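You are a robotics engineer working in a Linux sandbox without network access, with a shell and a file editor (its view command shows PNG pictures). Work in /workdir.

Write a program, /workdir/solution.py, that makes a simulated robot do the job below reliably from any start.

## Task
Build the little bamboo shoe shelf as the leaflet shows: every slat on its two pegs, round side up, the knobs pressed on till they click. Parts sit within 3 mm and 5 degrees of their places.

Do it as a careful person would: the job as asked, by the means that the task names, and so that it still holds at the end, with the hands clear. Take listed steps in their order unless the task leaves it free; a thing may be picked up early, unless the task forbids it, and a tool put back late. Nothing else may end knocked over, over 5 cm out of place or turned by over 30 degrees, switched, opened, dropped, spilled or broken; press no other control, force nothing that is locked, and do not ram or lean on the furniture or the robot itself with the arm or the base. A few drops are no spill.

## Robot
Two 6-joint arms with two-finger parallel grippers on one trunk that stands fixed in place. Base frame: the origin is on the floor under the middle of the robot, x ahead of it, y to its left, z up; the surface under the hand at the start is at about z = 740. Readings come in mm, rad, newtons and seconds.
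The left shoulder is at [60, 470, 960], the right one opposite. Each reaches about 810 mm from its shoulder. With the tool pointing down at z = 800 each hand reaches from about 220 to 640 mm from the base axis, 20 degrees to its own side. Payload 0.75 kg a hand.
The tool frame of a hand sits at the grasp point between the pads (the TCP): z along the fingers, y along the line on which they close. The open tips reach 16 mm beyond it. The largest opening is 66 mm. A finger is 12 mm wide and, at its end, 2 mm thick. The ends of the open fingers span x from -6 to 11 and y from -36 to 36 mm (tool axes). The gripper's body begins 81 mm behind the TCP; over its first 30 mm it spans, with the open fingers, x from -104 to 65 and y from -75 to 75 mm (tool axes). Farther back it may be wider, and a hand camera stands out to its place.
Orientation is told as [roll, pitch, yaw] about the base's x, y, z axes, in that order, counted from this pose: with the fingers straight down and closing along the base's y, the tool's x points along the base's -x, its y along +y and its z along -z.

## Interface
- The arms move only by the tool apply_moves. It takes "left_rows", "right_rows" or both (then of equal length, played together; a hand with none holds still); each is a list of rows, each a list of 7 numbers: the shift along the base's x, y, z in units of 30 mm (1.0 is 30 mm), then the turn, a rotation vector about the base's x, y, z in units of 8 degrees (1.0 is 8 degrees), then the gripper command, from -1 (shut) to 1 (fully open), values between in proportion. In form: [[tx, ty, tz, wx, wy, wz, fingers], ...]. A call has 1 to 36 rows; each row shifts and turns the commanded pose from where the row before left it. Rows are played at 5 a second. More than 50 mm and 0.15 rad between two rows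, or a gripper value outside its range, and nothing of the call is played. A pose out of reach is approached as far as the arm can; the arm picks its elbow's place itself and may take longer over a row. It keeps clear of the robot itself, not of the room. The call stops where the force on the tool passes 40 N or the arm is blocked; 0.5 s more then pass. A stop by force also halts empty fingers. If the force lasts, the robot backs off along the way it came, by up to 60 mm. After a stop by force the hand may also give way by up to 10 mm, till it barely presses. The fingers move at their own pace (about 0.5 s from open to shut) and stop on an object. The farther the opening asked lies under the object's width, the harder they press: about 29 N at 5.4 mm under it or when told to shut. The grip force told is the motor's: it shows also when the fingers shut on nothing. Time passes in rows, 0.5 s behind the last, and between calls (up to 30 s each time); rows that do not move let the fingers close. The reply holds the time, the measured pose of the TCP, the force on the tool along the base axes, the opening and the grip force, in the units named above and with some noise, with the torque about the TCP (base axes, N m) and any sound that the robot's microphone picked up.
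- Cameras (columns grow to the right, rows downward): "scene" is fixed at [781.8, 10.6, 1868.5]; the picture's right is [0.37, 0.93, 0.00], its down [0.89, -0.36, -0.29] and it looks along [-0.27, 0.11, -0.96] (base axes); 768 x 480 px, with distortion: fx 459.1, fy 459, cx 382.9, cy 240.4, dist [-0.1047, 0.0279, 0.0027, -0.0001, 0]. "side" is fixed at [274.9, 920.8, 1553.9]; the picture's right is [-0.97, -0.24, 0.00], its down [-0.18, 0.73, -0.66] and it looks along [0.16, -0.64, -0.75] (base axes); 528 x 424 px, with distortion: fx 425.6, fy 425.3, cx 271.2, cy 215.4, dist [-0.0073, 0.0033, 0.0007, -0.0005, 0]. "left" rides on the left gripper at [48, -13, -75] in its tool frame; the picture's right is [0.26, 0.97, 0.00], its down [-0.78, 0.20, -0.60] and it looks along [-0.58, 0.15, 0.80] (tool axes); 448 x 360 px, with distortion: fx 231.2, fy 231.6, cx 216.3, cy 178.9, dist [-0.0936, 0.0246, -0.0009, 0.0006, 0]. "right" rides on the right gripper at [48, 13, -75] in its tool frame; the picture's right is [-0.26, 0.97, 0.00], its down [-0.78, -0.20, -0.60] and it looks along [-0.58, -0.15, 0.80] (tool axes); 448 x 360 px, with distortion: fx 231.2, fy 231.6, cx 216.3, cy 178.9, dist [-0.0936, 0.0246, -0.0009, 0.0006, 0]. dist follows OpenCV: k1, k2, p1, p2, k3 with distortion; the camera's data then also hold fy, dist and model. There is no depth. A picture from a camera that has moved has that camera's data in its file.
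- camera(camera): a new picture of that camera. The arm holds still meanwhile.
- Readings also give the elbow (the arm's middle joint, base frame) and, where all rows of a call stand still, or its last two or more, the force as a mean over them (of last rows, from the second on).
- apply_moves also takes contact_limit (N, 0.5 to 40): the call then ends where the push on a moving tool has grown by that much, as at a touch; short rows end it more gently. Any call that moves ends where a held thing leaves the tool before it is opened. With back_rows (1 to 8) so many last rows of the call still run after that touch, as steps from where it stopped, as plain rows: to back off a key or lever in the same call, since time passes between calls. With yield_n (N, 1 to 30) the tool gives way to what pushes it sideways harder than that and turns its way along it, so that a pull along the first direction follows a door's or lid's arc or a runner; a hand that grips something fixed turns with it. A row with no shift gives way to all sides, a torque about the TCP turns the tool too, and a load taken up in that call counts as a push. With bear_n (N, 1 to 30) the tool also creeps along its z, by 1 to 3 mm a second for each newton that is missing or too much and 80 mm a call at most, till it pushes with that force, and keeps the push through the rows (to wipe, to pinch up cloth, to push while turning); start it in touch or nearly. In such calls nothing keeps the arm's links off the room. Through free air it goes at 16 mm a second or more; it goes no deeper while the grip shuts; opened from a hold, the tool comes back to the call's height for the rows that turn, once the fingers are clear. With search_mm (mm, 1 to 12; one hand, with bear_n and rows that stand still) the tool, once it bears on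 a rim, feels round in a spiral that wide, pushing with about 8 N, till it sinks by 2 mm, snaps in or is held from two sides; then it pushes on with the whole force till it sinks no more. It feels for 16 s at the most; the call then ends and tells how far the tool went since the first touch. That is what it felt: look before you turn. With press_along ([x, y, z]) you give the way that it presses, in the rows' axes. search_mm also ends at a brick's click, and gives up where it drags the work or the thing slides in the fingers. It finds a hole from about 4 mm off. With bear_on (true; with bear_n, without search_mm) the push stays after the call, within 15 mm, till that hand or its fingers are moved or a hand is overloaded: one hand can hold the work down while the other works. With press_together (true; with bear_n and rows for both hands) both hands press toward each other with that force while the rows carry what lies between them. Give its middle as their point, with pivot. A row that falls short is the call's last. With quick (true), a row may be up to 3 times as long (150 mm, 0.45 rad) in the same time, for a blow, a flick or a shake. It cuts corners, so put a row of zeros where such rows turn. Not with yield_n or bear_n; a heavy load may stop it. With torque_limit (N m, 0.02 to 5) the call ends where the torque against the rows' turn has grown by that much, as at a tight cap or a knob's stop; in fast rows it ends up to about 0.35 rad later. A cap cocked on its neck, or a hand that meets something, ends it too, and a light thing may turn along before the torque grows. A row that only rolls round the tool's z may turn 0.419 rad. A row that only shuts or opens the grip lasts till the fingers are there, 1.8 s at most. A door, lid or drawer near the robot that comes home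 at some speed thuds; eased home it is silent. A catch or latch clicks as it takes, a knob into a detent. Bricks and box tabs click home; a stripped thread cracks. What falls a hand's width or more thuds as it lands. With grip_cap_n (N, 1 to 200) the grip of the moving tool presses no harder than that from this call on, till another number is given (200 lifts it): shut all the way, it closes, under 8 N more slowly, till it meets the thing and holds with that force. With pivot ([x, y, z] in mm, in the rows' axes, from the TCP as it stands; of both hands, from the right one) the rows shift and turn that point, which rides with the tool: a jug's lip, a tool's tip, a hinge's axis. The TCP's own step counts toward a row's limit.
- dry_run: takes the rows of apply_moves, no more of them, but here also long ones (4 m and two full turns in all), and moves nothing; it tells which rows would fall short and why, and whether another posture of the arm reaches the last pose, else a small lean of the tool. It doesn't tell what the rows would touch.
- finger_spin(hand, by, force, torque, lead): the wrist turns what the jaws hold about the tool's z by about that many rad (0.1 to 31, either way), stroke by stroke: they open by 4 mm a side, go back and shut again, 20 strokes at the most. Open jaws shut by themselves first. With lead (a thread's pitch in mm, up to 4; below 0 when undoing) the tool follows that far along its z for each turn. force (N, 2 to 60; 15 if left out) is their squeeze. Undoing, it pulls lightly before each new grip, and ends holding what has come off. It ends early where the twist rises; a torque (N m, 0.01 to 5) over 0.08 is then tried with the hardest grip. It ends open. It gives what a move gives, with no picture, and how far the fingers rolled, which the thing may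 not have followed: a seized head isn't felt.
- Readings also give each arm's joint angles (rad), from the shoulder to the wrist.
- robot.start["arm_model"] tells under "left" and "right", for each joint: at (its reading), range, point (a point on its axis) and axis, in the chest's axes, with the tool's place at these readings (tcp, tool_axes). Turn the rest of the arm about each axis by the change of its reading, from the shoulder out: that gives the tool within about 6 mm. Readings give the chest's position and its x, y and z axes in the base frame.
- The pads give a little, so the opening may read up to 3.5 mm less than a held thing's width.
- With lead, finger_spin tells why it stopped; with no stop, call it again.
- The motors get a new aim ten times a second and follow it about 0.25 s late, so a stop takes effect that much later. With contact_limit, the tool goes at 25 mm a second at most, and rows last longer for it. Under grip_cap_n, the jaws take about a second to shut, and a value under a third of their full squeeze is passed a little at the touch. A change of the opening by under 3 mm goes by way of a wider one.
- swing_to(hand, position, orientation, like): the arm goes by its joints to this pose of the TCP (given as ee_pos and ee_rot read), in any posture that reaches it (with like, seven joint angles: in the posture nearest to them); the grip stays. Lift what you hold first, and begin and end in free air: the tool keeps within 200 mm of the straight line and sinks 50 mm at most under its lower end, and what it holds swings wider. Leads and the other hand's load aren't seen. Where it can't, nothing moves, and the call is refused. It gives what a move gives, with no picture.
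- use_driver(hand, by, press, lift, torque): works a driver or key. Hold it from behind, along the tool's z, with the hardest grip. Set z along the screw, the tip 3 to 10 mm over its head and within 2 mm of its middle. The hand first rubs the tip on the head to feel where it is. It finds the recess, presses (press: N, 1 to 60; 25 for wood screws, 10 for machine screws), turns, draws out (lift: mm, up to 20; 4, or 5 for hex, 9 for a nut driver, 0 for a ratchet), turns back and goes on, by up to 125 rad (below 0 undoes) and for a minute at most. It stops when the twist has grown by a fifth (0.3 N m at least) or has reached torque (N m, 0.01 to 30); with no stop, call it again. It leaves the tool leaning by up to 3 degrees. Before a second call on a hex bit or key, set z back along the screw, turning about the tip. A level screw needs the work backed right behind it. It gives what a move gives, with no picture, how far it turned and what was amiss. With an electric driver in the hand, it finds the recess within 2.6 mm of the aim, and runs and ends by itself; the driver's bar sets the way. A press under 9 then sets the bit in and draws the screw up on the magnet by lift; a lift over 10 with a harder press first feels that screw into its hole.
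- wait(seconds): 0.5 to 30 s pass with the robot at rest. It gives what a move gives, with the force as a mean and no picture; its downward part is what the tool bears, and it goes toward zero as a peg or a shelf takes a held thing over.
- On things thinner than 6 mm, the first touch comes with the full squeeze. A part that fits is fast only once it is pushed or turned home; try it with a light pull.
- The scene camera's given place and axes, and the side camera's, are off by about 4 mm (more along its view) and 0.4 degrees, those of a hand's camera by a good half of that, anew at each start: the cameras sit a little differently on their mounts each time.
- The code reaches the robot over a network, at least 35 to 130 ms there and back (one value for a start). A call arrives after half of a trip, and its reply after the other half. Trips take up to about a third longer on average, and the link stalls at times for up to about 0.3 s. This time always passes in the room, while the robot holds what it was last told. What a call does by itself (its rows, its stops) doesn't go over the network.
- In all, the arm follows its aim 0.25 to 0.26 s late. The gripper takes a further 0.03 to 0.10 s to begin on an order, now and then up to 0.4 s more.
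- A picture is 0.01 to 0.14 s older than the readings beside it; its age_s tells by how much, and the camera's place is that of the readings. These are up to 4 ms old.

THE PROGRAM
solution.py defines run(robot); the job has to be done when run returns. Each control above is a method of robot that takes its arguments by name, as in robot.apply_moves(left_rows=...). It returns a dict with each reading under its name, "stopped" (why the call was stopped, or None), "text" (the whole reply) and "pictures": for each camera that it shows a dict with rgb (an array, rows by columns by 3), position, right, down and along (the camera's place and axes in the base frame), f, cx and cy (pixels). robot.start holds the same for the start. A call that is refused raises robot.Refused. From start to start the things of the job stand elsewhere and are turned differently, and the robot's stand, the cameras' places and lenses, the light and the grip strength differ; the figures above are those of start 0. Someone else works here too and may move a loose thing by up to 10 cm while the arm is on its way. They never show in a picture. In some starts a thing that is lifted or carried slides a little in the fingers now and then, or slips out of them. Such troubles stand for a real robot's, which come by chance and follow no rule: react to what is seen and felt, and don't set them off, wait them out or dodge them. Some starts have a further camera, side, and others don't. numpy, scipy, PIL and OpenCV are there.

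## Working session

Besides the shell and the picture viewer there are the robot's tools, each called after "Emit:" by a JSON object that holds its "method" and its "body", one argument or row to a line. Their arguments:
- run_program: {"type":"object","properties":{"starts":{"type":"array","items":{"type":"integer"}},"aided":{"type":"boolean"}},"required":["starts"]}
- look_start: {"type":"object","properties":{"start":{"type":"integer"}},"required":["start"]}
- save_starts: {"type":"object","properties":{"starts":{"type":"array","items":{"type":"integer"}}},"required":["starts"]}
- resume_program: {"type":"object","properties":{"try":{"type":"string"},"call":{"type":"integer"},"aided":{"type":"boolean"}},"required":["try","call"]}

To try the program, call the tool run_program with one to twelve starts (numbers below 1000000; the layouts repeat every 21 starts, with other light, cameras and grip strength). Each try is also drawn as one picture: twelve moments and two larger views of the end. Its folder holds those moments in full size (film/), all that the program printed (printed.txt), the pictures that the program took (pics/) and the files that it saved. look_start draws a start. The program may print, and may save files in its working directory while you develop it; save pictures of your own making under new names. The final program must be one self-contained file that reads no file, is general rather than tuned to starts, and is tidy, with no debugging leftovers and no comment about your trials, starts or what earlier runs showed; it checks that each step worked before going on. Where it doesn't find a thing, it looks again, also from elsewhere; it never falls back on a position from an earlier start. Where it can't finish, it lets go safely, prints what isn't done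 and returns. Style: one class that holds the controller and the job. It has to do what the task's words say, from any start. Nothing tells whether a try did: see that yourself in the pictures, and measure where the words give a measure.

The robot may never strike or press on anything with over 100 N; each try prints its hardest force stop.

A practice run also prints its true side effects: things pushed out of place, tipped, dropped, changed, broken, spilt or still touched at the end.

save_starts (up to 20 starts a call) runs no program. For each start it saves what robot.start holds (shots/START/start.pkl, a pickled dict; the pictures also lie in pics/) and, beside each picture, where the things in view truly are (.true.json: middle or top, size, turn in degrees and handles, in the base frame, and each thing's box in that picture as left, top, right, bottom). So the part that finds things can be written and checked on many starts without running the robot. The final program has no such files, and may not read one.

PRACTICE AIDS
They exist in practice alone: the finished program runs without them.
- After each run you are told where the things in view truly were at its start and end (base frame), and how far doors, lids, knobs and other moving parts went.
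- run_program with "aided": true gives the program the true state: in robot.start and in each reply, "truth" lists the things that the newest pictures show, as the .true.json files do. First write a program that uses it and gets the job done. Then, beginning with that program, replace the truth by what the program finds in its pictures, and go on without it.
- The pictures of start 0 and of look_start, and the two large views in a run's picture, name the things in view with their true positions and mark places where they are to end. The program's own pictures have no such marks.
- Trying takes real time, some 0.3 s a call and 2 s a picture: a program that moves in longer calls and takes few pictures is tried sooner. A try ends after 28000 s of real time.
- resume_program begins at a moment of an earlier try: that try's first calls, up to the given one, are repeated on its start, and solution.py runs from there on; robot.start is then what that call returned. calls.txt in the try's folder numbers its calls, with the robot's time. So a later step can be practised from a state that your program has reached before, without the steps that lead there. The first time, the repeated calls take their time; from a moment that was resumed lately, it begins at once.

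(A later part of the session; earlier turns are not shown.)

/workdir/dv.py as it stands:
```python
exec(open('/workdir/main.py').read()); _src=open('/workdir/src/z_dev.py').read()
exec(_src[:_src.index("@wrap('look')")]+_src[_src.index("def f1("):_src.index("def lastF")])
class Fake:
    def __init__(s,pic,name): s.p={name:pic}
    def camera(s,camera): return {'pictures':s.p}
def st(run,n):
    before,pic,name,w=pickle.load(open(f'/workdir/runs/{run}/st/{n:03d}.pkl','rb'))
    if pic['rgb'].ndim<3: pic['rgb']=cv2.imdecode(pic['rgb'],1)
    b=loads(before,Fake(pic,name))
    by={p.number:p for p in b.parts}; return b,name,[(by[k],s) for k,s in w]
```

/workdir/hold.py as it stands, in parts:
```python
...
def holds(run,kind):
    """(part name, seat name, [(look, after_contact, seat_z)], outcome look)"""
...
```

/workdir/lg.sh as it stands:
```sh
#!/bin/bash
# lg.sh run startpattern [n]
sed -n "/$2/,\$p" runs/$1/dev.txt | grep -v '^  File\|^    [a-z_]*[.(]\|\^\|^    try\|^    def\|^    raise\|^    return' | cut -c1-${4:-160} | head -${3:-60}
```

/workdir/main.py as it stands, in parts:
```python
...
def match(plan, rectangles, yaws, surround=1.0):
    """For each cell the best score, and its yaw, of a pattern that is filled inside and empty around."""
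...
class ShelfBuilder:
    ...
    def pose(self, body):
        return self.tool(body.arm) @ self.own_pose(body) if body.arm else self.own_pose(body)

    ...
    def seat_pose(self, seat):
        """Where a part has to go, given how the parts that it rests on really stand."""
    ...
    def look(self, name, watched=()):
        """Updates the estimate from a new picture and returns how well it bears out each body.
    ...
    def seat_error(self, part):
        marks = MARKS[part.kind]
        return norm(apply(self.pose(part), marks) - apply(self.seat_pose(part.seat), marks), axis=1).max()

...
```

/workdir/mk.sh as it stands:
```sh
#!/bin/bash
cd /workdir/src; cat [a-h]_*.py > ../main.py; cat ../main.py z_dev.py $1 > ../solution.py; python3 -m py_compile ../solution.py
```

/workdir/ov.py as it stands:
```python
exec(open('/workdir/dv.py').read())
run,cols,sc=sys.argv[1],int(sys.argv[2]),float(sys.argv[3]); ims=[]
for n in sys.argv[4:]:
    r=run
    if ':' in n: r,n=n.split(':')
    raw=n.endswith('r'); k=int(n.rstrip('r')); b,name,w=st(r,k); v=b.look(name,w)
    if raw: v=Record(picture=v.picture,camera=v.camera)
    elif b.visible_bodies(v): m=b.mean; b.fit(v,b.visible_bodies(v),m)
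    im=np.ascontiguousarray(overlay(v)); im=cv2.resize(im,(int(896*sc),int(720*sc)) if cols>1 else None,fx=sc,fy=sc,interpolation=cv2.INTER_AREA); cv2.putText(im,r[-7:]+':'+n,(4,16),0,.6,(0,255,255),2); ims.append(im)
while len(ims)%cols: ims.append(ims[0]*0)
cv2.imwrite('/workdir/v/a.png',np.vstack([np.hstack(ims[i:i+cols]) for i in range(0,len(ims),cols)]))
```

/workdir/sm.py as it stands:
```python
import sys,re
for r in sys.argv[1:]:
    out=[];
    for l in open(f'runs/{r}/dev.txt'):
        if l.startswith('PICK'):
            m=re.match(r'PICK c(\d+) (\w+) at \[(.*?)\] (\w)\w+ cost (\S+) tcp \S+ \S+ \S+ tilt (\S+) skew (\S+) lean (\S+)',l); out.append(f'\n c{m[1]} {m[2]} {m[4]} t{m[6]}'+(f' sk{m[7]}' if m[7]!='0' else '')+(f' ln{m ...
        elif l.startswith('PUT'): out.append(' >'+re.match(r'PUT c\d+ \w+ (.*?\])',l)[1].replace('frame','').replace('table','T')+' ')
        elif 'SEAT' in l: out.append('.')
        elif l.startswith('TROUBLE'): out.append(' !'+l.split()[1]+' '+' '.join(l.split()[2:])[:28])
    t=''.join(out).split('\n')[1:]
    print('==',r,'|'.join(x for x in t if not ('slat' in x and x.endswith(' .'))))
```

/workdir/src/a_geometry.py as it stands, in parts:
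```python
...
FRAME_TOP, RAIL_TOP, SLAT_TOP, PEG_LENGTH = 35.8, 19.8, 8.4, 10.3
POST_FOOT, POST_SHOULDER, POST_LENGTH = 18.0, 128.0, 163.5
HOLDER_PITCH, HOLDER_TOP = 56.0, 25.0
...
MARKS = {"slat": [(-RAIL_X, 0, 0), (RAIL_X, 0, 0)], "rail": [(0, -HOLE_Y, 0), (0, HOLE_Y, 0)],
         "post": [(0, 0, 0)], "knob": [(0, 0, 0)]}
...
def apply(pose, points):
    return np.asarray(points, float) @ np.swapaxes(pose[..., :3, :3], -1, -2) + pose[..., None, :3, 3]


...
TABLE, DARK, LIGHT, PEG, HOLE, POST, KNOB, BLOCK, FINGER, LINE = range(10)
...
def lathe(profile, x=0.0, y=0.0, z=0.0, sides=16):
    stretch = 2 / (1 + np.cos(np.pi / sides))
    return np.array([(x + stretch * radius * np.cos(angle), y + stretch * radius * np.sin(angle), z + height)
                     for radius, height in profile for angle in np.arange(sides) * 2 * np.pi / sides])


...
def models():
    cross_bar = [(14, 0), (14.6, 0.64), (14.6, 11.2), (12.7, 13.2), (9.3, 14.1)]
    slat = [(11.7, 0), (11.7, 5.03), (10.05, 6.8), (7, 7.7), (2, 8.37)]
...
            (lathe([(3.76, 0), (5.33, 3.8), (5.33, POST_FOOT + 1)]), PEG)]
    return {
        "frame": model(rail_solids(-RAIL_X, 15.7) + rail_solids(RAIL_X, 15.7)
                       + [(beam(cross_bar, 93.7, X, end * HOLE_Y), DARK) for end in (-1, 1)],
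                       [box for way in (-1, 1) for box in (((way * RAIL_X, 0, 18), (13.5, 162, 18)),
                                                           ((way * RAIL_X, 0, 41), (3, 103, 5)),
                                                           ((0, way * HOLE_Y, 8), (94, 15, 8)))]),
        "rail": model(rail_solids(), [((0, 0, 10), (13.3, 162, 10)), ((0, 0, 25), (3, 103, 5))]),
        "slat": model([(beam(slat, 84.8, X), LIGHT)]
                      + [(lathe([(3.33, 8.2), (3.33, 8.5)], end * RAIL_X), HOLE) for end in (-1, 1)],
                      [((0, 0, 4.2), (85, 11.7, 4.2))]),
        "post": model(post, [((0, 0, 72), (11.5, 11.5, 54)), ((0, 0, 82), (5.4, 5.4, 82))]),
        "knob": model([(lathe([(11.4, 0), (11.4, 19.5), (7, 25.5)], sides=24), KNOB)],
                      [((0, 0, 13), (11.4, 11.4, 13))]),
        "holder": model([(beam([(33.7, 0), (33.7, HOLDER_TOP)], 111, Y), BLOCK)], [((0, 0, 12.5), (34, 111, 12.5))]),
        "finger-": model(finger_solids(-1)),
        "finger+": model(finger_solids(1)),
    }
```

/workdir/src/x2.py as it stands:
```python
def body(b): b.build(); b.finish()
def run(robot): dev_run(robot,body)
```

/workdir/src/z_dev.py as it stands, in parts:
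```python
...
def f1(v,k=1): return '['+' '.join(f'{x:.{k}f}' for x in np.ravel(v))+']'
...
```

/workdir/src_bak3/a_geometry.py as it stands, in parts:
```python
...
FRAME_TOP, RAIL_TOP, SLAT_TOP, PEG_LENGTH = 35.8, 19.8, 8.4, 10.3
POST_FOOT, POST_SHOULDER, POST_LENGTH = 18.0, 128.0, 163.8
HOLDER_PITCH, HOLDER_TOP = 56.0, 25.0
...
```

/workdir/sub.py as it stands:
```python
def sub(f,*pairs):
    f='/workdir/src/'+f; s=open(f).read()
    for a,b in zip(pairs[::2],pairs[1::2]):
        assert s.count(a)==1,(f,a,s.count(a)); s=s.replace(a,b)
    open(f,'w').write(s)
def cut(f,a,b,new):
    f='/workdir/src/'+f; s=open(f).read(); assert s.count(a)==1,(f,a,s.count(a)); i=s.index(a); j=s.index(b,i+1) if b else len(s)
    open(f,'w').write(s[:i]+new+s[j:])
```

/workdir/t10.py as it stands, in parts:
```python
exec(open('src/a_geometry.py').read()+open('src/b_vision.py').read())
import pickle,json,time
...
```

```bash
cd /workdir; cat > e.py <<'E'
from sub import *
cut('a_geometry.py',"    post = [(lathe([(11.7","    return {",'''    post = [(lathe([(11.85, POST_FOOT), (11.85, 126.2)], sides=24), POST),
            (lathe([(10.9, 127.6), (10.9, 127.7)], sides=24), KNOB),
            (lathe([(12.15, 87.05), (12.15, 87.15)], sides=24), LINE),
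            (lathe([(5.44, 128.3), (5.44, 160.25), (3.6, POST_LENGTH)]), PEG),
            (lathe([(3.76, 0), (5.33, 3.8), (5.33, POST_FOOT + 1)]), PEG)]
''')
sub('a_geometry.py',"18.0, 128.0, 163.8","18.0, 128.0, 163.5")
E
python3 e.py; ./mk.sh x2.py; export OMP_NUM_THREADS=1; (timeout 560 python3 hold.py post 9 017_start2{1,2,3,4} > o1.txt &  timeout 560 python3 hold.py post 9 017_start2{6,7,8} 017_start32 > o2.txt; wait); cat o1.txt o2.txt | sed 's/#[0-9]*\[[^]]*\]\[[^]]*\]/*/g; s/frame//' | cut -c1-150
```

```text
21 c257 post25 -46 [68 -145 18] 67* 70 69 69 70* C[0.6 0.8 0.3] | ok
21 c284 post26 10 [-68 -145 18] 67 82 80 79 75* C[-0.7 -0.2 0.5] | ok
21 c309 post27 0 [68 145 18] 67* 69 70 70 71 C[3.8 1.0 18.2] 70 71 72 C[-0.4 0.2 0.2] | ok
21 c341 post28 0 [-68 145 18] 61* 65 60 59 61 C[-1.0 -1.0 1.1] | 365 a post hasn't gone home
21 c369 post28 10 [-68 145 18] 63 70 70 71 70 C[-0.5 0.1 0.7] | 391 a post hasn't gone home
21 c395 post28 10 [-68 145 18] 75* 74 74 74 73 C[-0.9 0.1 0.4] | ok
22 c206 post25 -46 [68 -145 18] 71* 69 65 60 62 C[-3.4 0.7 18.7] 65 65 66* C[-1.8 0.0 17.5] 66 | 283 a post won't go into its pla
22 c527 post26 -46 [68 -145 18] 61* 70 66 65 63 C[-3.3 1.1 18.5] 69 69 63 C[-4.3 1.3 18.5] 64 | 610 a post won't go into its pla
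22 c845 post27 -46 [68 -145 18] 68* 74 65 68 67 C[-3.1 1.3 18.3] 68 66 65 C[-4.2 1.8 18.3] 71 | ok
22 c922 post28 19 [-68 -145 18] 67 69 70 71 74 C[-0.3 -0.2 0.4] | ok
22 c946 post26 12 [68 145 18] 62 66 67 70 67 C[5.2 0.1 18.0] 71 71 70 C[-0.2 0.4 0.3] | ok
23 c218 post25 -56 [68 -145 18] 76 77 76 76 76 C[-4.5 2.4 18.9] 75 76 78* C[-0.8 0.3 17.1] 78 | 312 a post won't go into its pla
23 c359 post26 -46 [-68 -145 18] 69* 67 66 65 69* C[0.9 0.8 0.8] | ok
23 c386 post27 0 [68 145 18] 69 57 55 53 54 C[2.5 0.1 19.5] 57 56 44* C[1.9 -3.5 20.9] 48 | 434 a post hasn't gone home
23 c439 post27 10 [68 145 18] 73* 75 74 76 74* C[4.3 1.5 18.1] 75 75 74 76 C[5.1 1.8 18.3] | ok
23 c488 post28 0 [-68 145 18] 66* 70 64 66 63 C[-0.5 -0.1 0.6] | ok
24 c192 post25 -56 [68 -145 18] 83* 83 84 81 85 80 C[-4.4 3.8 18.3] 81 83 83 C[-2.4 0.5 18.2] | 309 a post won't go into its pla
24 c338 post26 -46 [-68 -145 18] 70* 61 63 63 61 62 C[-2.5 0.5 17.7] 59 61 62 | 434 a post won't go into its pla
24 c569 post26 -56 [-68 -145 18] 76* 74* 76 75 73* C[0.9 -0.0 15.2] 71 71 71 C[-5.1 0.8 19.3] 73 | 654 a post hasn't gone home
24 c659 post26 -46 [-68 -145 18] 69* 62 61 62 64* C[1.0 0.4 0.9] | 686 a post hasn't gone home
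24 c691 post26 0 [-68 -145 18] 67* 70 68 69 64* C[2.9 0.0 18.4] 65 66 63* C[4.1 -0.6 18.5] 65 | ok
24 c758 post27 10 [68 145 18] 70* 66 70 70 69 C[-1.0 0.5 0.8] | ok
24 c785 post28 0 [-68 145 18] 72* 62 57 61 65* C[1.8 -0.2 19.2] 64 59 64 60 | 837 a post isn't where it was
26 c292 post25 -46 [68 -145 18] 78 78 77 76 79 C[-3.8 0.8 19.0] 80 78 78 C[-3.6 -0.4 18.9] 75 | 374 a post won't go into its pla
26 c394 post26 19 [-68 -145 18] 77 76* 76 75 76 77 C[-0.2 -0.3 0.1] | ok
26 c425 post27 0 [68 145 18] 71 72 73 73 74* C[1.6 0.9 18.7] 77 76 76 C[3.2 -0.0 18.5] 75 | ok
26 c468 post28 0 [-68 145 18] 72 63 65 64 63 C[-0.8 -0.5 1.3] | ok
27 c226 post25 -46 [68 -145 18] 70* 73 72 71 71 72 C[-3.3 -0.1 18.7] 72 73 72 C[-3.0 1.0 18.6] | ok
27 c316 post26 19 [-68 -145 18] 72* 80 82 81 81 80* C[2.3 1.8 17.8] 81 80 76* C[-0.5 1.0 0.0] | 355 a post hasn't gone home
27 c360 post26 24 [-68 -145 18] 61* 64 64 67 72 C[3.1 2.3 18.7] 66 71 71 C[-1.2 -0.7 1.0] | ok
27 c392 post27 0 [68 145 18] 74* 74 74 75 76* C[-1.0 0.1 -0.1] | ok
27 c418 post28 0 [-68 145 18] 70* 65 61 57 52 C[-0.6 -0.7 0.7] | 443 a post hasn't gone home
27 c447 post28 0 [-68 145 18] 72* 77 71 73 71* C[2.4 0.5 18.0] 72 73 69* C[2.1 -0.6 17.9] 72 | ok
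28 c187 post25 -46 [68 -145 18] 74* 77 76 77 78* C[0.1 0.4 0.8] | ok
28 c215 post26 19 [-68 -145 18] 73* 70 73 75 74 C[-0.5 -0.3 0.5] | 238 a post hasn't gone home
28 c243 post26 19 [-68 -145 18] 76* 75 77 77 77* C[-0.5 1.3 0.5] | 269 a post hasn't gone home
28 c274 post26 10 [-68 -145 18] 66 64 65 64 61 C[-1.2 -0.1 0.7] | ok
28 c297 post27 0 [68 145 18] 71* 69 67 72 68 C[1.3 0.7 17.9] 69 69 70* C[4.0 -0.2 18.0] 69 | ok
28 c353 post28 0 [-68 145 18] 66 58 55 59 60 60 62* C[6.9 5.1 19.4] 62 59 | 396 a post isn't where it was
32 c294 post25 -46 [68 -145 18] 77* 78 75 74 77* C[-0.0 -0.2 0.3] | ok
32 c323 post26 19 [-68 -145 18] 69 77 78 79 80 C[0.2 0.8 -0.2] | 348 a post hasn't gone home
32 c353 post26 19 [-68 -145 18] 76* 76 76 75 78* C[3.1 -0.2 18.0] 76 78 78 79 C[-0.7 1.3 -0.0] | ok
32 c397 post27 0 [68 145 18] 68* 68 68 68 69 71* C[3.0 0.8 18.1] 72 71 72 C[1.5 1.5 18.3] | ok
32 c494 post28 0 [-68 145 18] 69* 63 61 53 57 62 58* C[-4.0 -2.4 19.2] 56 57 | 567 a post isn't where it was
```

```bash
cd /workdir; cat > t58.py <<'E'
exec(open('/workdir/dv.py').read())
import re
kind=sys.argv[1]
for run in sys.argv[2:]:
    Ls=open(f'runs/{run}/dev.txt').read().split('\n'); o=[]
    for i,l in enumerate(Ls):
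        if l.startswith('   sight moved') and ' seat ' in l and Ls[i-3].startswith('   opening') and kind in Ls[i-1].split('agree')[-1]:
            n=int(re.match(r'  look#(\d+)',Ls[i-1])[1]); b,name,w=st(run,n); p=w[0][0]
            if p.kind!=kind: continue
            v=b.look(name,w); s=v.support.get(p.number); bad='!' if 'TROUBLE' in Ls[i+1] else ''
            e=apply(b.pose(p),MARKS[kind])-apply(b.seat_pose(p.seat),MARKS[kind])
            o.append(f'#{n}{bad} {s.score*100 if s else 0:.0f} {b.seat_error(p):.1f}'+(f1(e) if b.seat_error(p)>2.5 else ''))
    print(run[-2:],' | '.join(o),flush=True)
E
export OMP_NUM_THREADS=1; (python3 t58.py post 017_start2{1,2,3,4,5,6} > o1.txt &  python3 t58.py post 017_start2{7,8,9} 017_start3{0,1,2} > o2.txt; wait); cat o1.txt o2.txt;  (python3 t58.py slat 017_start2{1,2,3,4,5,6} > o1.txt &  python3 t58.py slat 017_start2{7,8,9} 017_start3{0,1,2} > o2.txt; wait); cat o1.txt o2.txt; python3 t58.py rail 017_start2{1,3,5,6,7,9} 017_start3{0,1}
```

```text
21 #89 83 0.7 | #97 73 0.3 | #108 66 0.3 | #116! 58 0.6 | #125! 65 2.1 | #134 67 0.4
22 #316 75 0.5 | #324 63 0.2 | #335 75 0.4
23 #113 80 0.9 | #121 75 0.5 | #138! 43 0.7 | #156 75 0.5 | #164 51 0.5
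24 #107 82 0.2 | #181! 83 0.5 | #209! 75 0.6 | #218! 70 0.7 | #242 66 0.8 | #250 67 0.6
25 #148 71 0.4 | #201! 76 0.4 | #238! 79 0.5 | #250 69 0.8 | #262 78 0.3 | #270 56 0.2
26 #121 79 0.6 | #130 75 0.8 | #144 73 0.5 | #152 63 3.0[-0.2 -1.2 2.8]
27 #98 83 0.2 | #110! 80 1.1 | #122 56 0.9 | #130 72 0.5 | #138! 62 0.5 | #162 68 0.7
28 #68 79 0.3 | #76! 69 0.5 | #85! 70 1.2 | #94 60 0.8 | #112 70 0.2
29 #101 78 0.5 | #112 70 0.4 | #120 68 0.2 | #128! 56 0.6 | #156! 40 0.3 | #165 74 0.7
30 #119 83 0.8 | #129 49 0.5 | #149 67 0.2 | #157 60 0.3
31 #145 72 0.6 | #173! 75 0.4 | #192 68 0.3 | #204 46 0.6 | #213 65 0.5
32 #96 80 0.4 | #104! 81 0.8 | #117 82 1.2 | #148 70 0.3
21 #17 78 0.9 | #34 85 0.9 | #42 67 0.9 | #50! 78 4.6[3.9 -0.5 -2.4 3.9 -0.8 -1.2] | #59 79 1.0 | #70 74 0.7 | #191 73 0.5 | #199 78 0.6 | #207 75 0.9 | #215 79 0.6 | #223 85 1.3
22 #17 77 0.3 | #25 80 0.8 | #33 69 0.9 | #41 77 0.6 | #49 77 1.1
23 #17 81 0.7 | #25 77 0.6 | #33 81 0.7 | #41 79 0.8 | #49 79 1.3 | #232 62 0.5 | #240! 77 3.7[-0.5 -0.4 3.6 -0.5 -0.1 0.6] | #249 80 0.8 | #257 72 0.8 | #265 69 0.3 | #274 63 1.2
24 #17 73 1.2 | #31 82 0.4 | #39 79 1.5 | #47 78 1.4 | #56 78 0.5
25 #17 74 0.7 | #25 78 0.8 | #33 87 0.9 | #41 83 0.5 | #54 77 0.5
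26 #17 80 1.0 | #25 78 0.8 | #37 82 0.8 | #45 79 0.8 | #60 73 0.8 | #203 73 0.7 | #211 73 0.8 | #219 87 0.9 | #227 64 0.8 | #235 67 1.1
27 #17 78 0.4 | #25 77 1.0 | #33 81 1.0 | #41 83 1.1 | #53 80 0.6 | #215 74 0.3 | #224 74 0.7 | #232 71 0.5 | #240 68 0.8 | #259 77 1.1
28 #17 83 0.6 | #25 81 0.7 | #33 78 1.1 | #41 72 0.6 | #49 79 0.8
29 #17 76 1.0 | #25 72 0.7 | #33 78 1.1 | #41 81 1.6 | #55! 75 3.5[2.4 -1.2 -2.3 2.4 -0.7 0.3] | #64 84 0.8
30 #17 76 0.8 | #25 79 0.7 | #62 77 0.7 | #70 67 0.9 | #83! 72 5.8[-2.4 0.1 5.3 -2.5 -1.0 2.1] | #92 89 0.6 | #210 75 0.6 | #218! 69 4.8[-0.6 -0.8 4.7 -0.7 -0.6 -0.4] | #233 76 1.0 | #241 76 0.7 | #249 71 1.2 | #257 80 0.9
31 #18 80 0.7 | #26 81 0.7 | #34 77 0.4 | #42 84 0.5 | #50 81 0.7
32 #17 80 1.5 | #27 82 0.8 | #40 84 0.8 | #69 88 0.4 | #77 83 0.7
21 #143 73 0.5 | #151 82 0.6
23 #186 62 0.8 | #194 68 0.7
25 #340 64 1.8 | #348 78 1.2
26 #161 78 1.0 | #169 70 0.8
27 #172 68 1.3 | #180 73 1.0
29 #174 76 1.2 | #182 71 1.0
30 #167 67 1.5 | #175 75 1.0
31 #222 70 1.4 | #230 69 1.0
```

```bash
cd /workdir; export OMP_NUM_THREADS=1; python3 ov.py 017_start30 3 0.62 82 83 218 017_start23:240 017_start21:50 017_start29:55; awk '/look#76 /,/look#84 /' runs/017_start30/dev.txt | cut -c1-170
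```

```text
  look#76 c232 left agree 0.95 n10 slat31:0.98/0.83/177 0.5s
   sight moved [-0.0 -0.0 0.0][0.0 0.0 -0.0]
    to c233 [12.1 -3.7 -23.0][-1.5 0.9 0.1] left [-0.9 -1.2 1.2][-0.2 -0.5 -0.0] F[-9 16 3]
  look#77 c234 left agree 0.90 n7 slat31:0.98/0.84/200 0.5s
   sight moved [-0.0 -0.0 0.1][-0.0 0.0 -0.0]
    to c235 [3.3 -1.0 -18.4][-0.2 -0.4 -0.0] left [-0.4 -0.4 -0.4][-0.2 0.1 -0.2] F[-9 16 4]
   opening 0 c236 -> 22.1 20.7
    to c237 [0.0 0.0 32.3][0.0 0.0 0.0] left [-0.1 0.8 2.3][0.1 -0.4 0.1] F[0 -1 -6]
  look#78 c238 left agree 0.94 n8 slat31:0.97/0.76/179 0.5s
   load moved [-0.2 -0.1 -0.0][-0.5 0.1 0.4] open 22.1
PUT c238 slat31 frame[0 100 36] cost 0.0
   travel left c238-239 q[-0.57 0.23 2.11 0.20 0.64 -0.65] left [4.8 0.5 -8.8][0.7 -0.7 0.2]
  look#79 c240 left agree 0.92 n8 frame23:0.99/0.75/210 slat31:0.94/0.69/159 2.0s
   load moved [0.2 -0.0 -0.4][-0.1 0.1 -0.0] open 22.1
    to c241 [5.5 0.5 -24.0][0.7 -0.8 0.1] left [-0.6 -0.5 -0.7][0.2 0.7 -0.4] F[2 -2 5]
  look#80 c242 left agree 0.91 n8 frame23:0.97/0.73/184 slat31:0.93/0.79/161 0.4s
   load moved [0.2 -0.0 -0.4][-0.2 0.1 0.0] open 22.1
    ease c242-245 [-0.5 -0.4 -8.9]>[-0.6 1.8 0.3][0.6 0.4 -0.5][0.5 0.5 0.3][0.1 0.0 -0.2]
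  look#81 c246 left agree 0.85 n8 frame23:0.88/0.67/220 slat31:0.88/0.74/159 4.9s
   load moved [-0.1 -0.0 -0.0][-0.1 0.0 -0.0] open 22.1
    to c247 [0.2 0.7 -8.9][0.1 0.0 -0.3] left [0.1 -0.8 -0.8][0.1 -0.1 -0.1] F[1 -2 5]
    to c248 [0.1 -0.8 -7.1][0.1 -0.1 -0.1] left [-0.4 -0.3 -1.9][-0.4 0.1 0.3] F[-2 1 11]
   SEAT off [0.4 0.6 0.9 0.4 -0.2 1.0] F[-2 1 11]
  look#82 c250 left agree 0.82 n8 frame23:0.76/0.57/227 slat31:0.82/0.68/177 6.3s
   load moved [1.5 -0.0 -0.8][0.3 0.2 -0.2] open 22.1
   opening 34 c251 -> 34.3 0.0
    to c252 [-11.9 1.1 53.7][0.0 0.0 0.0] left [-2.6 1.5 -5.6][0.4 0.7 -0.0] F[3 -0 -7]
  look#83 c253 left agree 0.94 n10 slat31:0.95/0.72/183 2.1s
   sight moved [-2.3 -0.3 3.7][-0.9 1.4 -0.5] seat [-2.4 -0.4 3.7][-0.9 1.4 -0.4]
TROUBLE 253 a slat hasn't gone home
   opening 34 c254 -> 34.3 0.1
    to c255 [-12.6 1.5 53.5][0.0 0.0 0.0] left [0.1 0.2 2.0][-0.1 -0.4 0.2] F[-1 1 -9]
   travel left c255-256 q[1.35 -0.30 1.75 0.00 1.69 0.00] left [-4.4 4.2 0.6][1.0 1.1 0.2]
  look#84 c257 scene agree 0.98 n22  0.6s
```

View /workdir/v/a.png

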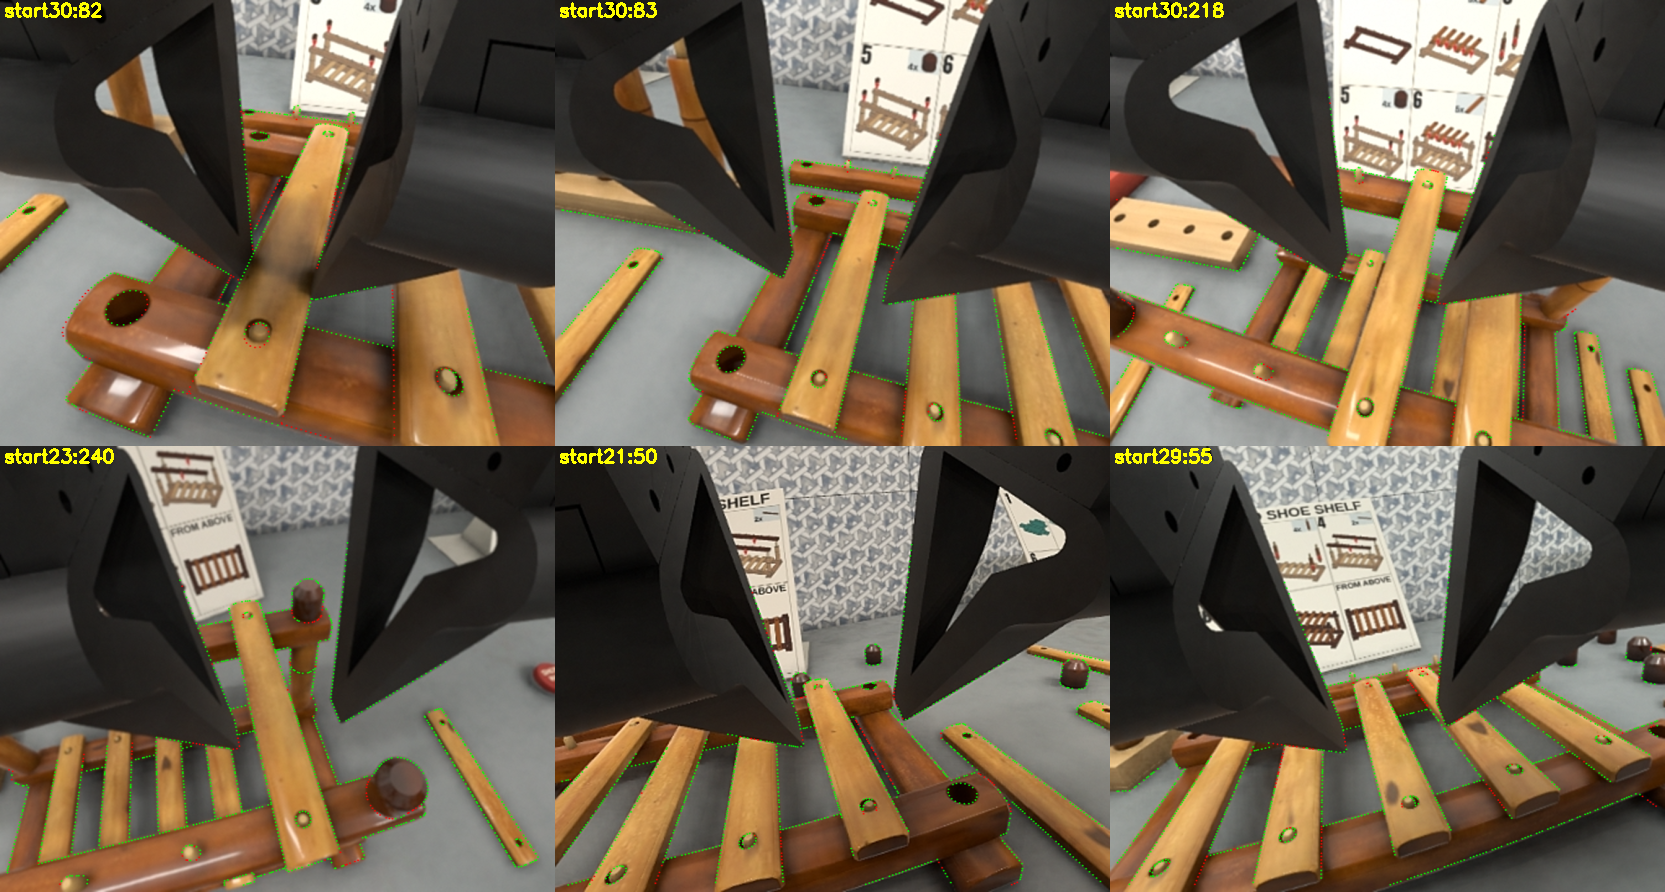

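```bash
cd /workdir; export OMP_NUM_THREADS=1; awk '/^PICK c9[0-9] |^PICK c7[0-9] /,/TROUBLE 160/' runs/017_start30/dev.txt | grep -v "^    to\|^    ease\|travel" | cut -c1-130 | tail -72 | head -50; python3 sm.py 017_start30 017_start32 | cut -c1-700
```

```text
== 017_start30  c227 slat31 l t12 >[0 100 36] . !253 a slat hasn't gone home| c302 knob43 r t0 >T[257 -35 0] .| c319 knob44 r t0 >T[257 -80 0] .| c337 post25 l t19 >[68 -145 18] ..| c373 post26 l t0 >[-68 -145 18] .| c401 post27 l t0 >[68 145 18] .....| c459 post28 l t0 >[-68 145 18] .| c485 rail30 l t0 >[68 0 146] .| c517 rail29 l t24 ln-6 >[-68 0 146] .| c545 knob41 r t-24 >[-68 -145 166] .| c567 knob43 l t0 >[-68 145 166] .| c592 knob44 l t-12 >[68 145 166] .| c613 knob42 r t-36 >[68 -145 166] .| c668 slat38 l t0 >[0 0 166] . !691 a slat hasn't gone home| c695 slat38 l t0 >[0 0 166] ...
== 017_start32  c46 slat37 l t12 !50 a slat isn't where it was| c124 slat34 r t24 >[0 -50 36] ........| c251 knob43 r t-24 >T[273 -95 0] .| c272 knob44 r t-12 >T[323 -125 0] .| c294 post25 l t-46 >[68 -145 18] .| c323 post26 l t19 >[-68 -145 18] . !348 a post hasn't gone home| c353 post26 l t19 >[-68 -145 18] ..| c397 post27 l t0 >[68 145 18] .......| c494 post28 l t0 >[-68 145 18] ..... !567 a post isn't where it was !571 no post can be brought to it !572 no post can be brought to it| c573 rail30 l t-12 >[68 0 146] ..| c616 rail29 l t40 ln-12 >[-68 0 146] . !650 a rail hasn't gone home| c654 rail29 l t0 >[-68 0 146] . !677 a rail hasn't gone home !682 no rail can be brought to it !683 no ra
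```

```bash
cd /workdir; export OMP_NUM_THREADS=1; python3 hold.py slat 14 017_start30 017_start32 | cut -c1-420; ./lg.sh 017_start32 '^PICK c124' 60 140 | grep -v "ease\|travel"
```

```text
30 c24 slat34 12 frame[0 -50 36] 73 70 72 76 73 C[-0.3 0.8 1.0 -0.3 0.6 0.3] | ok
30 c48 slat40 0 frame[0 50 36] 75 74 75 77 77 C[-0.4 -0.5 1.2 -0.4 0.0 0.1] | ok
30 c69 slat33 40 frame[0 -100 36] 76 77 82 83 84 C[-0.4 2.0 10.4 -0.4 2.0 9.9] 78 85 82 85 C[0.5 2.7 13.0 0.5 2.4 12.3] 82 80 78 C[1.2 0.8 12.0 1.1 1.7 11.3] 83 82 | 160 a slat won't go into its pla
30 c181 slat35 40 frame[0 0 36] 66#65[-5.7 0.3 5.5][0.7 0.0 0.2] 67 62 77 71 C[1.2 -0.7 0.2 1.2 -0.7 0.4] | ok
30 c207 slat31 0 table[427 -20 0] 76 75 | ok
30 c227 slat31 12 frame[0 100 36] 76 69 79 74 69#82[1.4 -0.0 -0.7][0.3 0.1 -0.2] C[-1.6 0.2 1.2 -1.6 -0.8 1.2] | 253 a slat hasn't gone home
30 c257 slat31 0 frame[0 100 36] 79 80 77#89[-0.2 0.0 -0.7][-0.1 -1.8 0.2] 84 82 C[-0.5 0.5 0.5 -0.5 0.5 -1.3] | ok
30 c283 slat36 0 table[407 -20 0] 74 69 | ok
30 c647 slat37 0 frame[0 -50 166] 72 73 74 72 69#209[0.1 -0.0 -0.4][-0.3 1.3 -0.1] C[0.0 -0.2 1.9 -0.0 -0.2 -0.3] | ok
30 c668 slat38 0 frame[0 0 166] 70 74 72 70 57 C[-0.2 -0.6 1.6 -0.2 -0.5 -0.0] | 691 a slat hasn't gone home
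30 c695 slat38 0 frame[0 0 166] 55#222[0.5 0.4 1.1][-0.5 -0.9 0.2] 62#223[0.1 -0.6 -2.4][0.9 1.6 -0.5] 68 70#225[0.1 -0.2 -1.0][1.9 1.1 -0.2] 58#226[0.1 0.0 -0.2][0.4 1.5 0.1] C[-0.1 0.1 0.9 -0.0 -0.0 4.3] 68 72 59 C[0.0 0.6 1.3 0.1 -0.0 3.7] 70 74 62 C[-0.3 0.1 0.8 -0.2 0.1 3.4] | ok
30 c740 slat39 0 frame[0 50 166] 69 70 72 82 78 C[-0.1 0.1 1.8 -0.1 -0.9 0.2] | ok
30 c765 slat36 33 frame[0 -100 166] 65#244[-1.1 -0.1 -0.1][0.7 -2.1 0.4] 57 86#246[0.5 0.3 0.5][-0.4 2.1 -0.6] 81 71 C[0.3 0.5 0.4 0.3 -0.7 -0.4] | ok
30 c789 slat32 24 frame[0 100 166] 81 79 79 80 74 C[-0.3 -0.5 0.9 -0.3 -1.2 0.5] | ok
32 c24 slat32 12 frame[0 -100 36] 77 63 61 62 67#16[0.3 -0.0 0.6][0.2 -1.3 -0.2] C[1.3 -0.1 1.1 1.3 -0.3 -2.1] | ok
32 c54 slat39 0 frame[0 0 36] 77 79 78 82 81 C[0.1 0.5 1.1 0.1 -0.2 0.6] | ok
32 c78 slat34 24 table[343 -170 0] 85#30[-19.8 0.4 8.2][0.3 0.5 -0.7] 82 | ok
32 c99 slat40 0 frame[0 50 36] 71 80 82 84 80 C[-0.7 0.6 1.7 -0.8 0.2 1.0] | ok
32 c124 slat34 24 frame[0 -50 36] 84 85 84 85 57#47[-0.5 0.4 -0.7][-0.3 -1.9 -0.7] C[0.7 0.5 0.4 0.6 2.8 5.6] 81#48[0.7 -0.3 0.4][0.2 2.1 0.9] 86 62#50[-0.5 0.3 -0.6][-0.5 -2.4 -1.0] C[1.0 -0.1 0.7 0.8 2.7 6.6] 85#51[0.6 -0.3 0.5][0.4 2.9 0.9] 87 61#53[-0.6 0.3 -0.6][-0.4 -2.1 -1.0] C[1.0 0.1 0.6 0.9 2.6 5.9] 83#54[0.6 -0.2 0.5][0.4 2.3 0.9] 85 82 C[1.1 1.4 10.1 1.1 3.3 10.4] | ok
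32 c221 slat33 -36 frame[0 100 36] 84#72[4.9 0.0 3.4][0.1 -0.3 -1.6] 82 72 84 80 C[0.2 0.3 1.3 0.2 0.6 -0.6] | ok
PICK c124 slat34 at [343 -171 740] right cost 1.5 tcp [-48 0 20] tilt 24 skew 0 lean 0 t680
  look#41 c129 right agree 0.96 n7 slat34:0.98/0.89/163 0.4s
   sight moved [-0.1 -0.0 -0.0][0.0 -0.0 0.0]
    to c130 [-8.2 3.9 -20.1][1.0 -2.1 0.0] left [-1.8 -1.2 -1.9][0.1 0.2 -0.2] F[14 9 -4]
  look#42 c131 right agree 0.94 n6 slat34:0.99/0.89/169 0.4s
   sight moved [-0.0 -0.0 0.0][0.0 -0.0 0.0]
    to c134 [-6.3 0.7 -13.2][-0.2 -0.1 -0.1] left [-0.5 -1.0 -0.5][-0.1 0.1 -0.2] F[4 2 2]
   opening 0 c135 -> 21.5 33.4
    to c136 [0.0 0.0 32.3][0.0 0.0 0.0] left [1.4 1.9 2.1][0.9 -0.4 0.0] F[-2 -1 -6]
  look#43 c137 right agree 0.94 n7 slat34:0.95/0.84/125 0.4s
   load moved [-0.7 0.1 0.5][0.5 -0.1 -0.3] open 21.5
PUT c137 slat34 frame[0 -50 36] cost 0.4
  look#44 c140 right agree 0.91 n9 frame23:0.88/0.68/241 slat34:0.95/0.85/111 2.7s
   load moved [0.1 0.1 0.1][-0.0 0.0 0.1] open 21.5
    to c141 [-1.9 -0.8 -10.8][1.8 -2.4 0.2] left [-0.8 0.7 1.3][-0.0 -0.4 -0.4] F[11 22 -3]
  look#45 c142 right agree 0.88 n9 frame23:0.83/0.63/211 slat34:0.94/0.84/107 2.8s
   load moved [0.0 0.0 -0.0][-0.1 0.0 0.1] open 21.5
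  look#46 c145 right agree 0.87 n9 frame23:0.86/0.70/215 slat34:0.94/0.85/108 2.4s
   load moved [0.0 0.0 -0.1][-0.1 0.0 0.0] open 21.5
    to c146 [0.2 -0.3 -9.8][-0.1 0.1 0.4] left [0.6 0.4 -1.0][-0.0 0.1 -0.1] F[2 5 3]
    to c147 [0.6 0.4 -7.3][-0.0 0.1 -0.1] left [0.3 0.1 -1.4][0.1 0.0 -0.2] F[-11 -21 6]
   SEAT off [-0.3 -0.1 0.4 -0.3 0.3 0.5] F[-11 -21 6]
  look#47 c149 right agree 0.88 n9 frame23:0.88/0.72/212 slat34:0.83/0.58/119 3.9s
   load moved [-0.5 0.4 -0.7][-0.3 -1.9 -0.7] open 21.5
    to c150 [0.0 0.0 18.9][0.0 0.0 0.0] left [2.6 3.4 3.1][1.3 -0.9 -0.3] F[8 15 -4]
  look#48 c151 right agree 0.88 n9 frame23:0.85/0.73/209 slat34:0.91/0.81/113 7.3s
   load moved [0.7 -0.3 0.4][0.2 2.1 0.9] open 21.5
  look#49 c155 right agree 0.87 n9 frame23:0.83/0.68/206 slat34:0.92/0.86/114 2.5s
   load moved [-0.0 -0.1 0.0][-0.1 0.0 0.1] open 21.5
    to c156 [-0.0 -0.6 -10.0][-0.1 0.1 -0.0] left [0.8 0.5 1.2][0.2 -0.0 0.1] F[-1 -4 3]
    to c157 [0.8 0.5 -5.1][0.2 -0.0 0.1] left [-0.3 0.2 -1.7][-0.1 0.1 -0.2] F[-1 3 7]
   SEAT off [0.3 -0.2 0.7 0.3 0.2 0.8] F[-1 3 7]
  look#50 c159 right agree 0.89 n9 frame23:0.90/0.73/208 slat34:0.84/0.62/117 1.9s
   load moved [-0.5 0.3 -0.6][-0.5 -2.4 -1.0] open 21.5
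    to c160 [0.0 0.0 18.6][0.0 0.0 0.0] left [0.3 -0.7 3.3][0.4 -0.4 -0.3] F[-1 -4 -6]
  look#51 c161 right agree 0.89 n9 frame23:0.83/0.72/210 slat34:0.95/0.85/114 2.2s
   load moved [0.6 -0.3 0.5][0.4 2.9 0.9] open 21.5
  look#52 c164 right agree 0.89 n9 frame23:0.83/0.71/210 slat34:0.93/0.87/111 2.5s
   load moved [-0.0 -0.0 0.0][-0.0 0.0 0.0] open 21.5
    to c165 [0.5 -0.3 -11.1][-0.4 0.1 0.1] left [0.8 -0.9 -3.5][-0.3 0.1 -0.0] F[1 2 4]
    to c166 [0.8 -0.9 -9.8][-0.3 0.1 -0.0] left [-0.5 -0.2 -1.8][-0.1 0.1 0.0] F[-2 -1 8]
   SEAT off [0.5 -0.0 0.8 0.5 -0.0 1.0] F[-2 -1 8]
  look#53 c168 right agree 0.88 n9 frame23:0.89/0.73/206 slat34:0.79/0.61/116 1.7s
   load moved [-0.6 0.3 -0.6][-0.4 -2.1 -1.0] open 21.5
    to c169 [0.0 0.0 18.7][0.0 0.0 0.0] left [3.4 3.8 6.5][1.3 -0.8 -0.2] F[-0 -3 -6]
  look#54 c170 right agree 0.86 n9 frame23:0.86/0.68/221 slat34:0.92/0.83/112 5.0s
   load moved [0.6 -0.2 0.5][0.4 2.3 0.9] open 21.5
  look#55 c175 right agree 0.89 n9 frame23:0.87/0.74/203 slat34:0.92/0.85/113 0.5s
   load moved [-0.0 -0.0 0.1][-0.0 0.1 0.0] open 21.5
    to c176 [-1.2 -0.2 -5.9][0.4 -0.3 0.1] left [-0.9 -1.3 -5.1][0.4 0.7 -0.6] F[4 11 10]
   SEAT off [1.4 1.4 10.1 1.4 2.8 11.8] F[4 11 10]
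  look#56 c178 right agree 0.87 n9 frame23:0.83/0.72/210 slat34:0.95/0.82/113 2.5s
```

```bash
cd /workdir; export OMP_NUM_THREADS=1; python3 ov.py 017_start32 2 0.9 46 47 017_start30:44 017_start30:226; python3 - <<'E'
exec(open('/workdir/hold.py').read().split("if __name__")[0])
print([h.looks for h in holds('017_start30','slat')][2])
E
```

```text
[(28, None), (29, None), (30, None), (31, None), (32, 'SEAT off [-0.7 1.8 10.4 -0.6 2.0 10.5] F[-5 -15 4]'), (33, None), (34, None), (35, None), (36, 'SEAT off [0.9 3.4 13.8 0.9 3.2 13.0] F[-1 -2 2]'), (37, None), (38, None), (39, 'SEAT off [0.7 1.2 11.3 0.8 1.7 10.9] F[-3 -7 4]'), (40, None), (41, None), (42, 'SEAT off [-0.9 4.8 10.2 -0.9 3.7 9.9] F[-6 -22 4]'), (43, None), (44, None), (45, 'SEAT off [-0.6 0.6 9.7 -0.7 0.0 9.5] F[1 1 5]'), (46, None), (47, None), (48, 'SEAT off [2.7 1.7 9.4 2.7 0.9 7.7] F[-2 -3 8]'), (49, None), (50, None), (51, None), (52, 'SEAT off [-0.4 2.5 9.6 -0.4 2.2 9.6] F[-1 0 6]'), (53, None), (54, None), (55, 'SEAT off [-0.3 2.1 11.3 -0.3 1.3 10.8] F[-8 -21 4]'), (56, None)]
```

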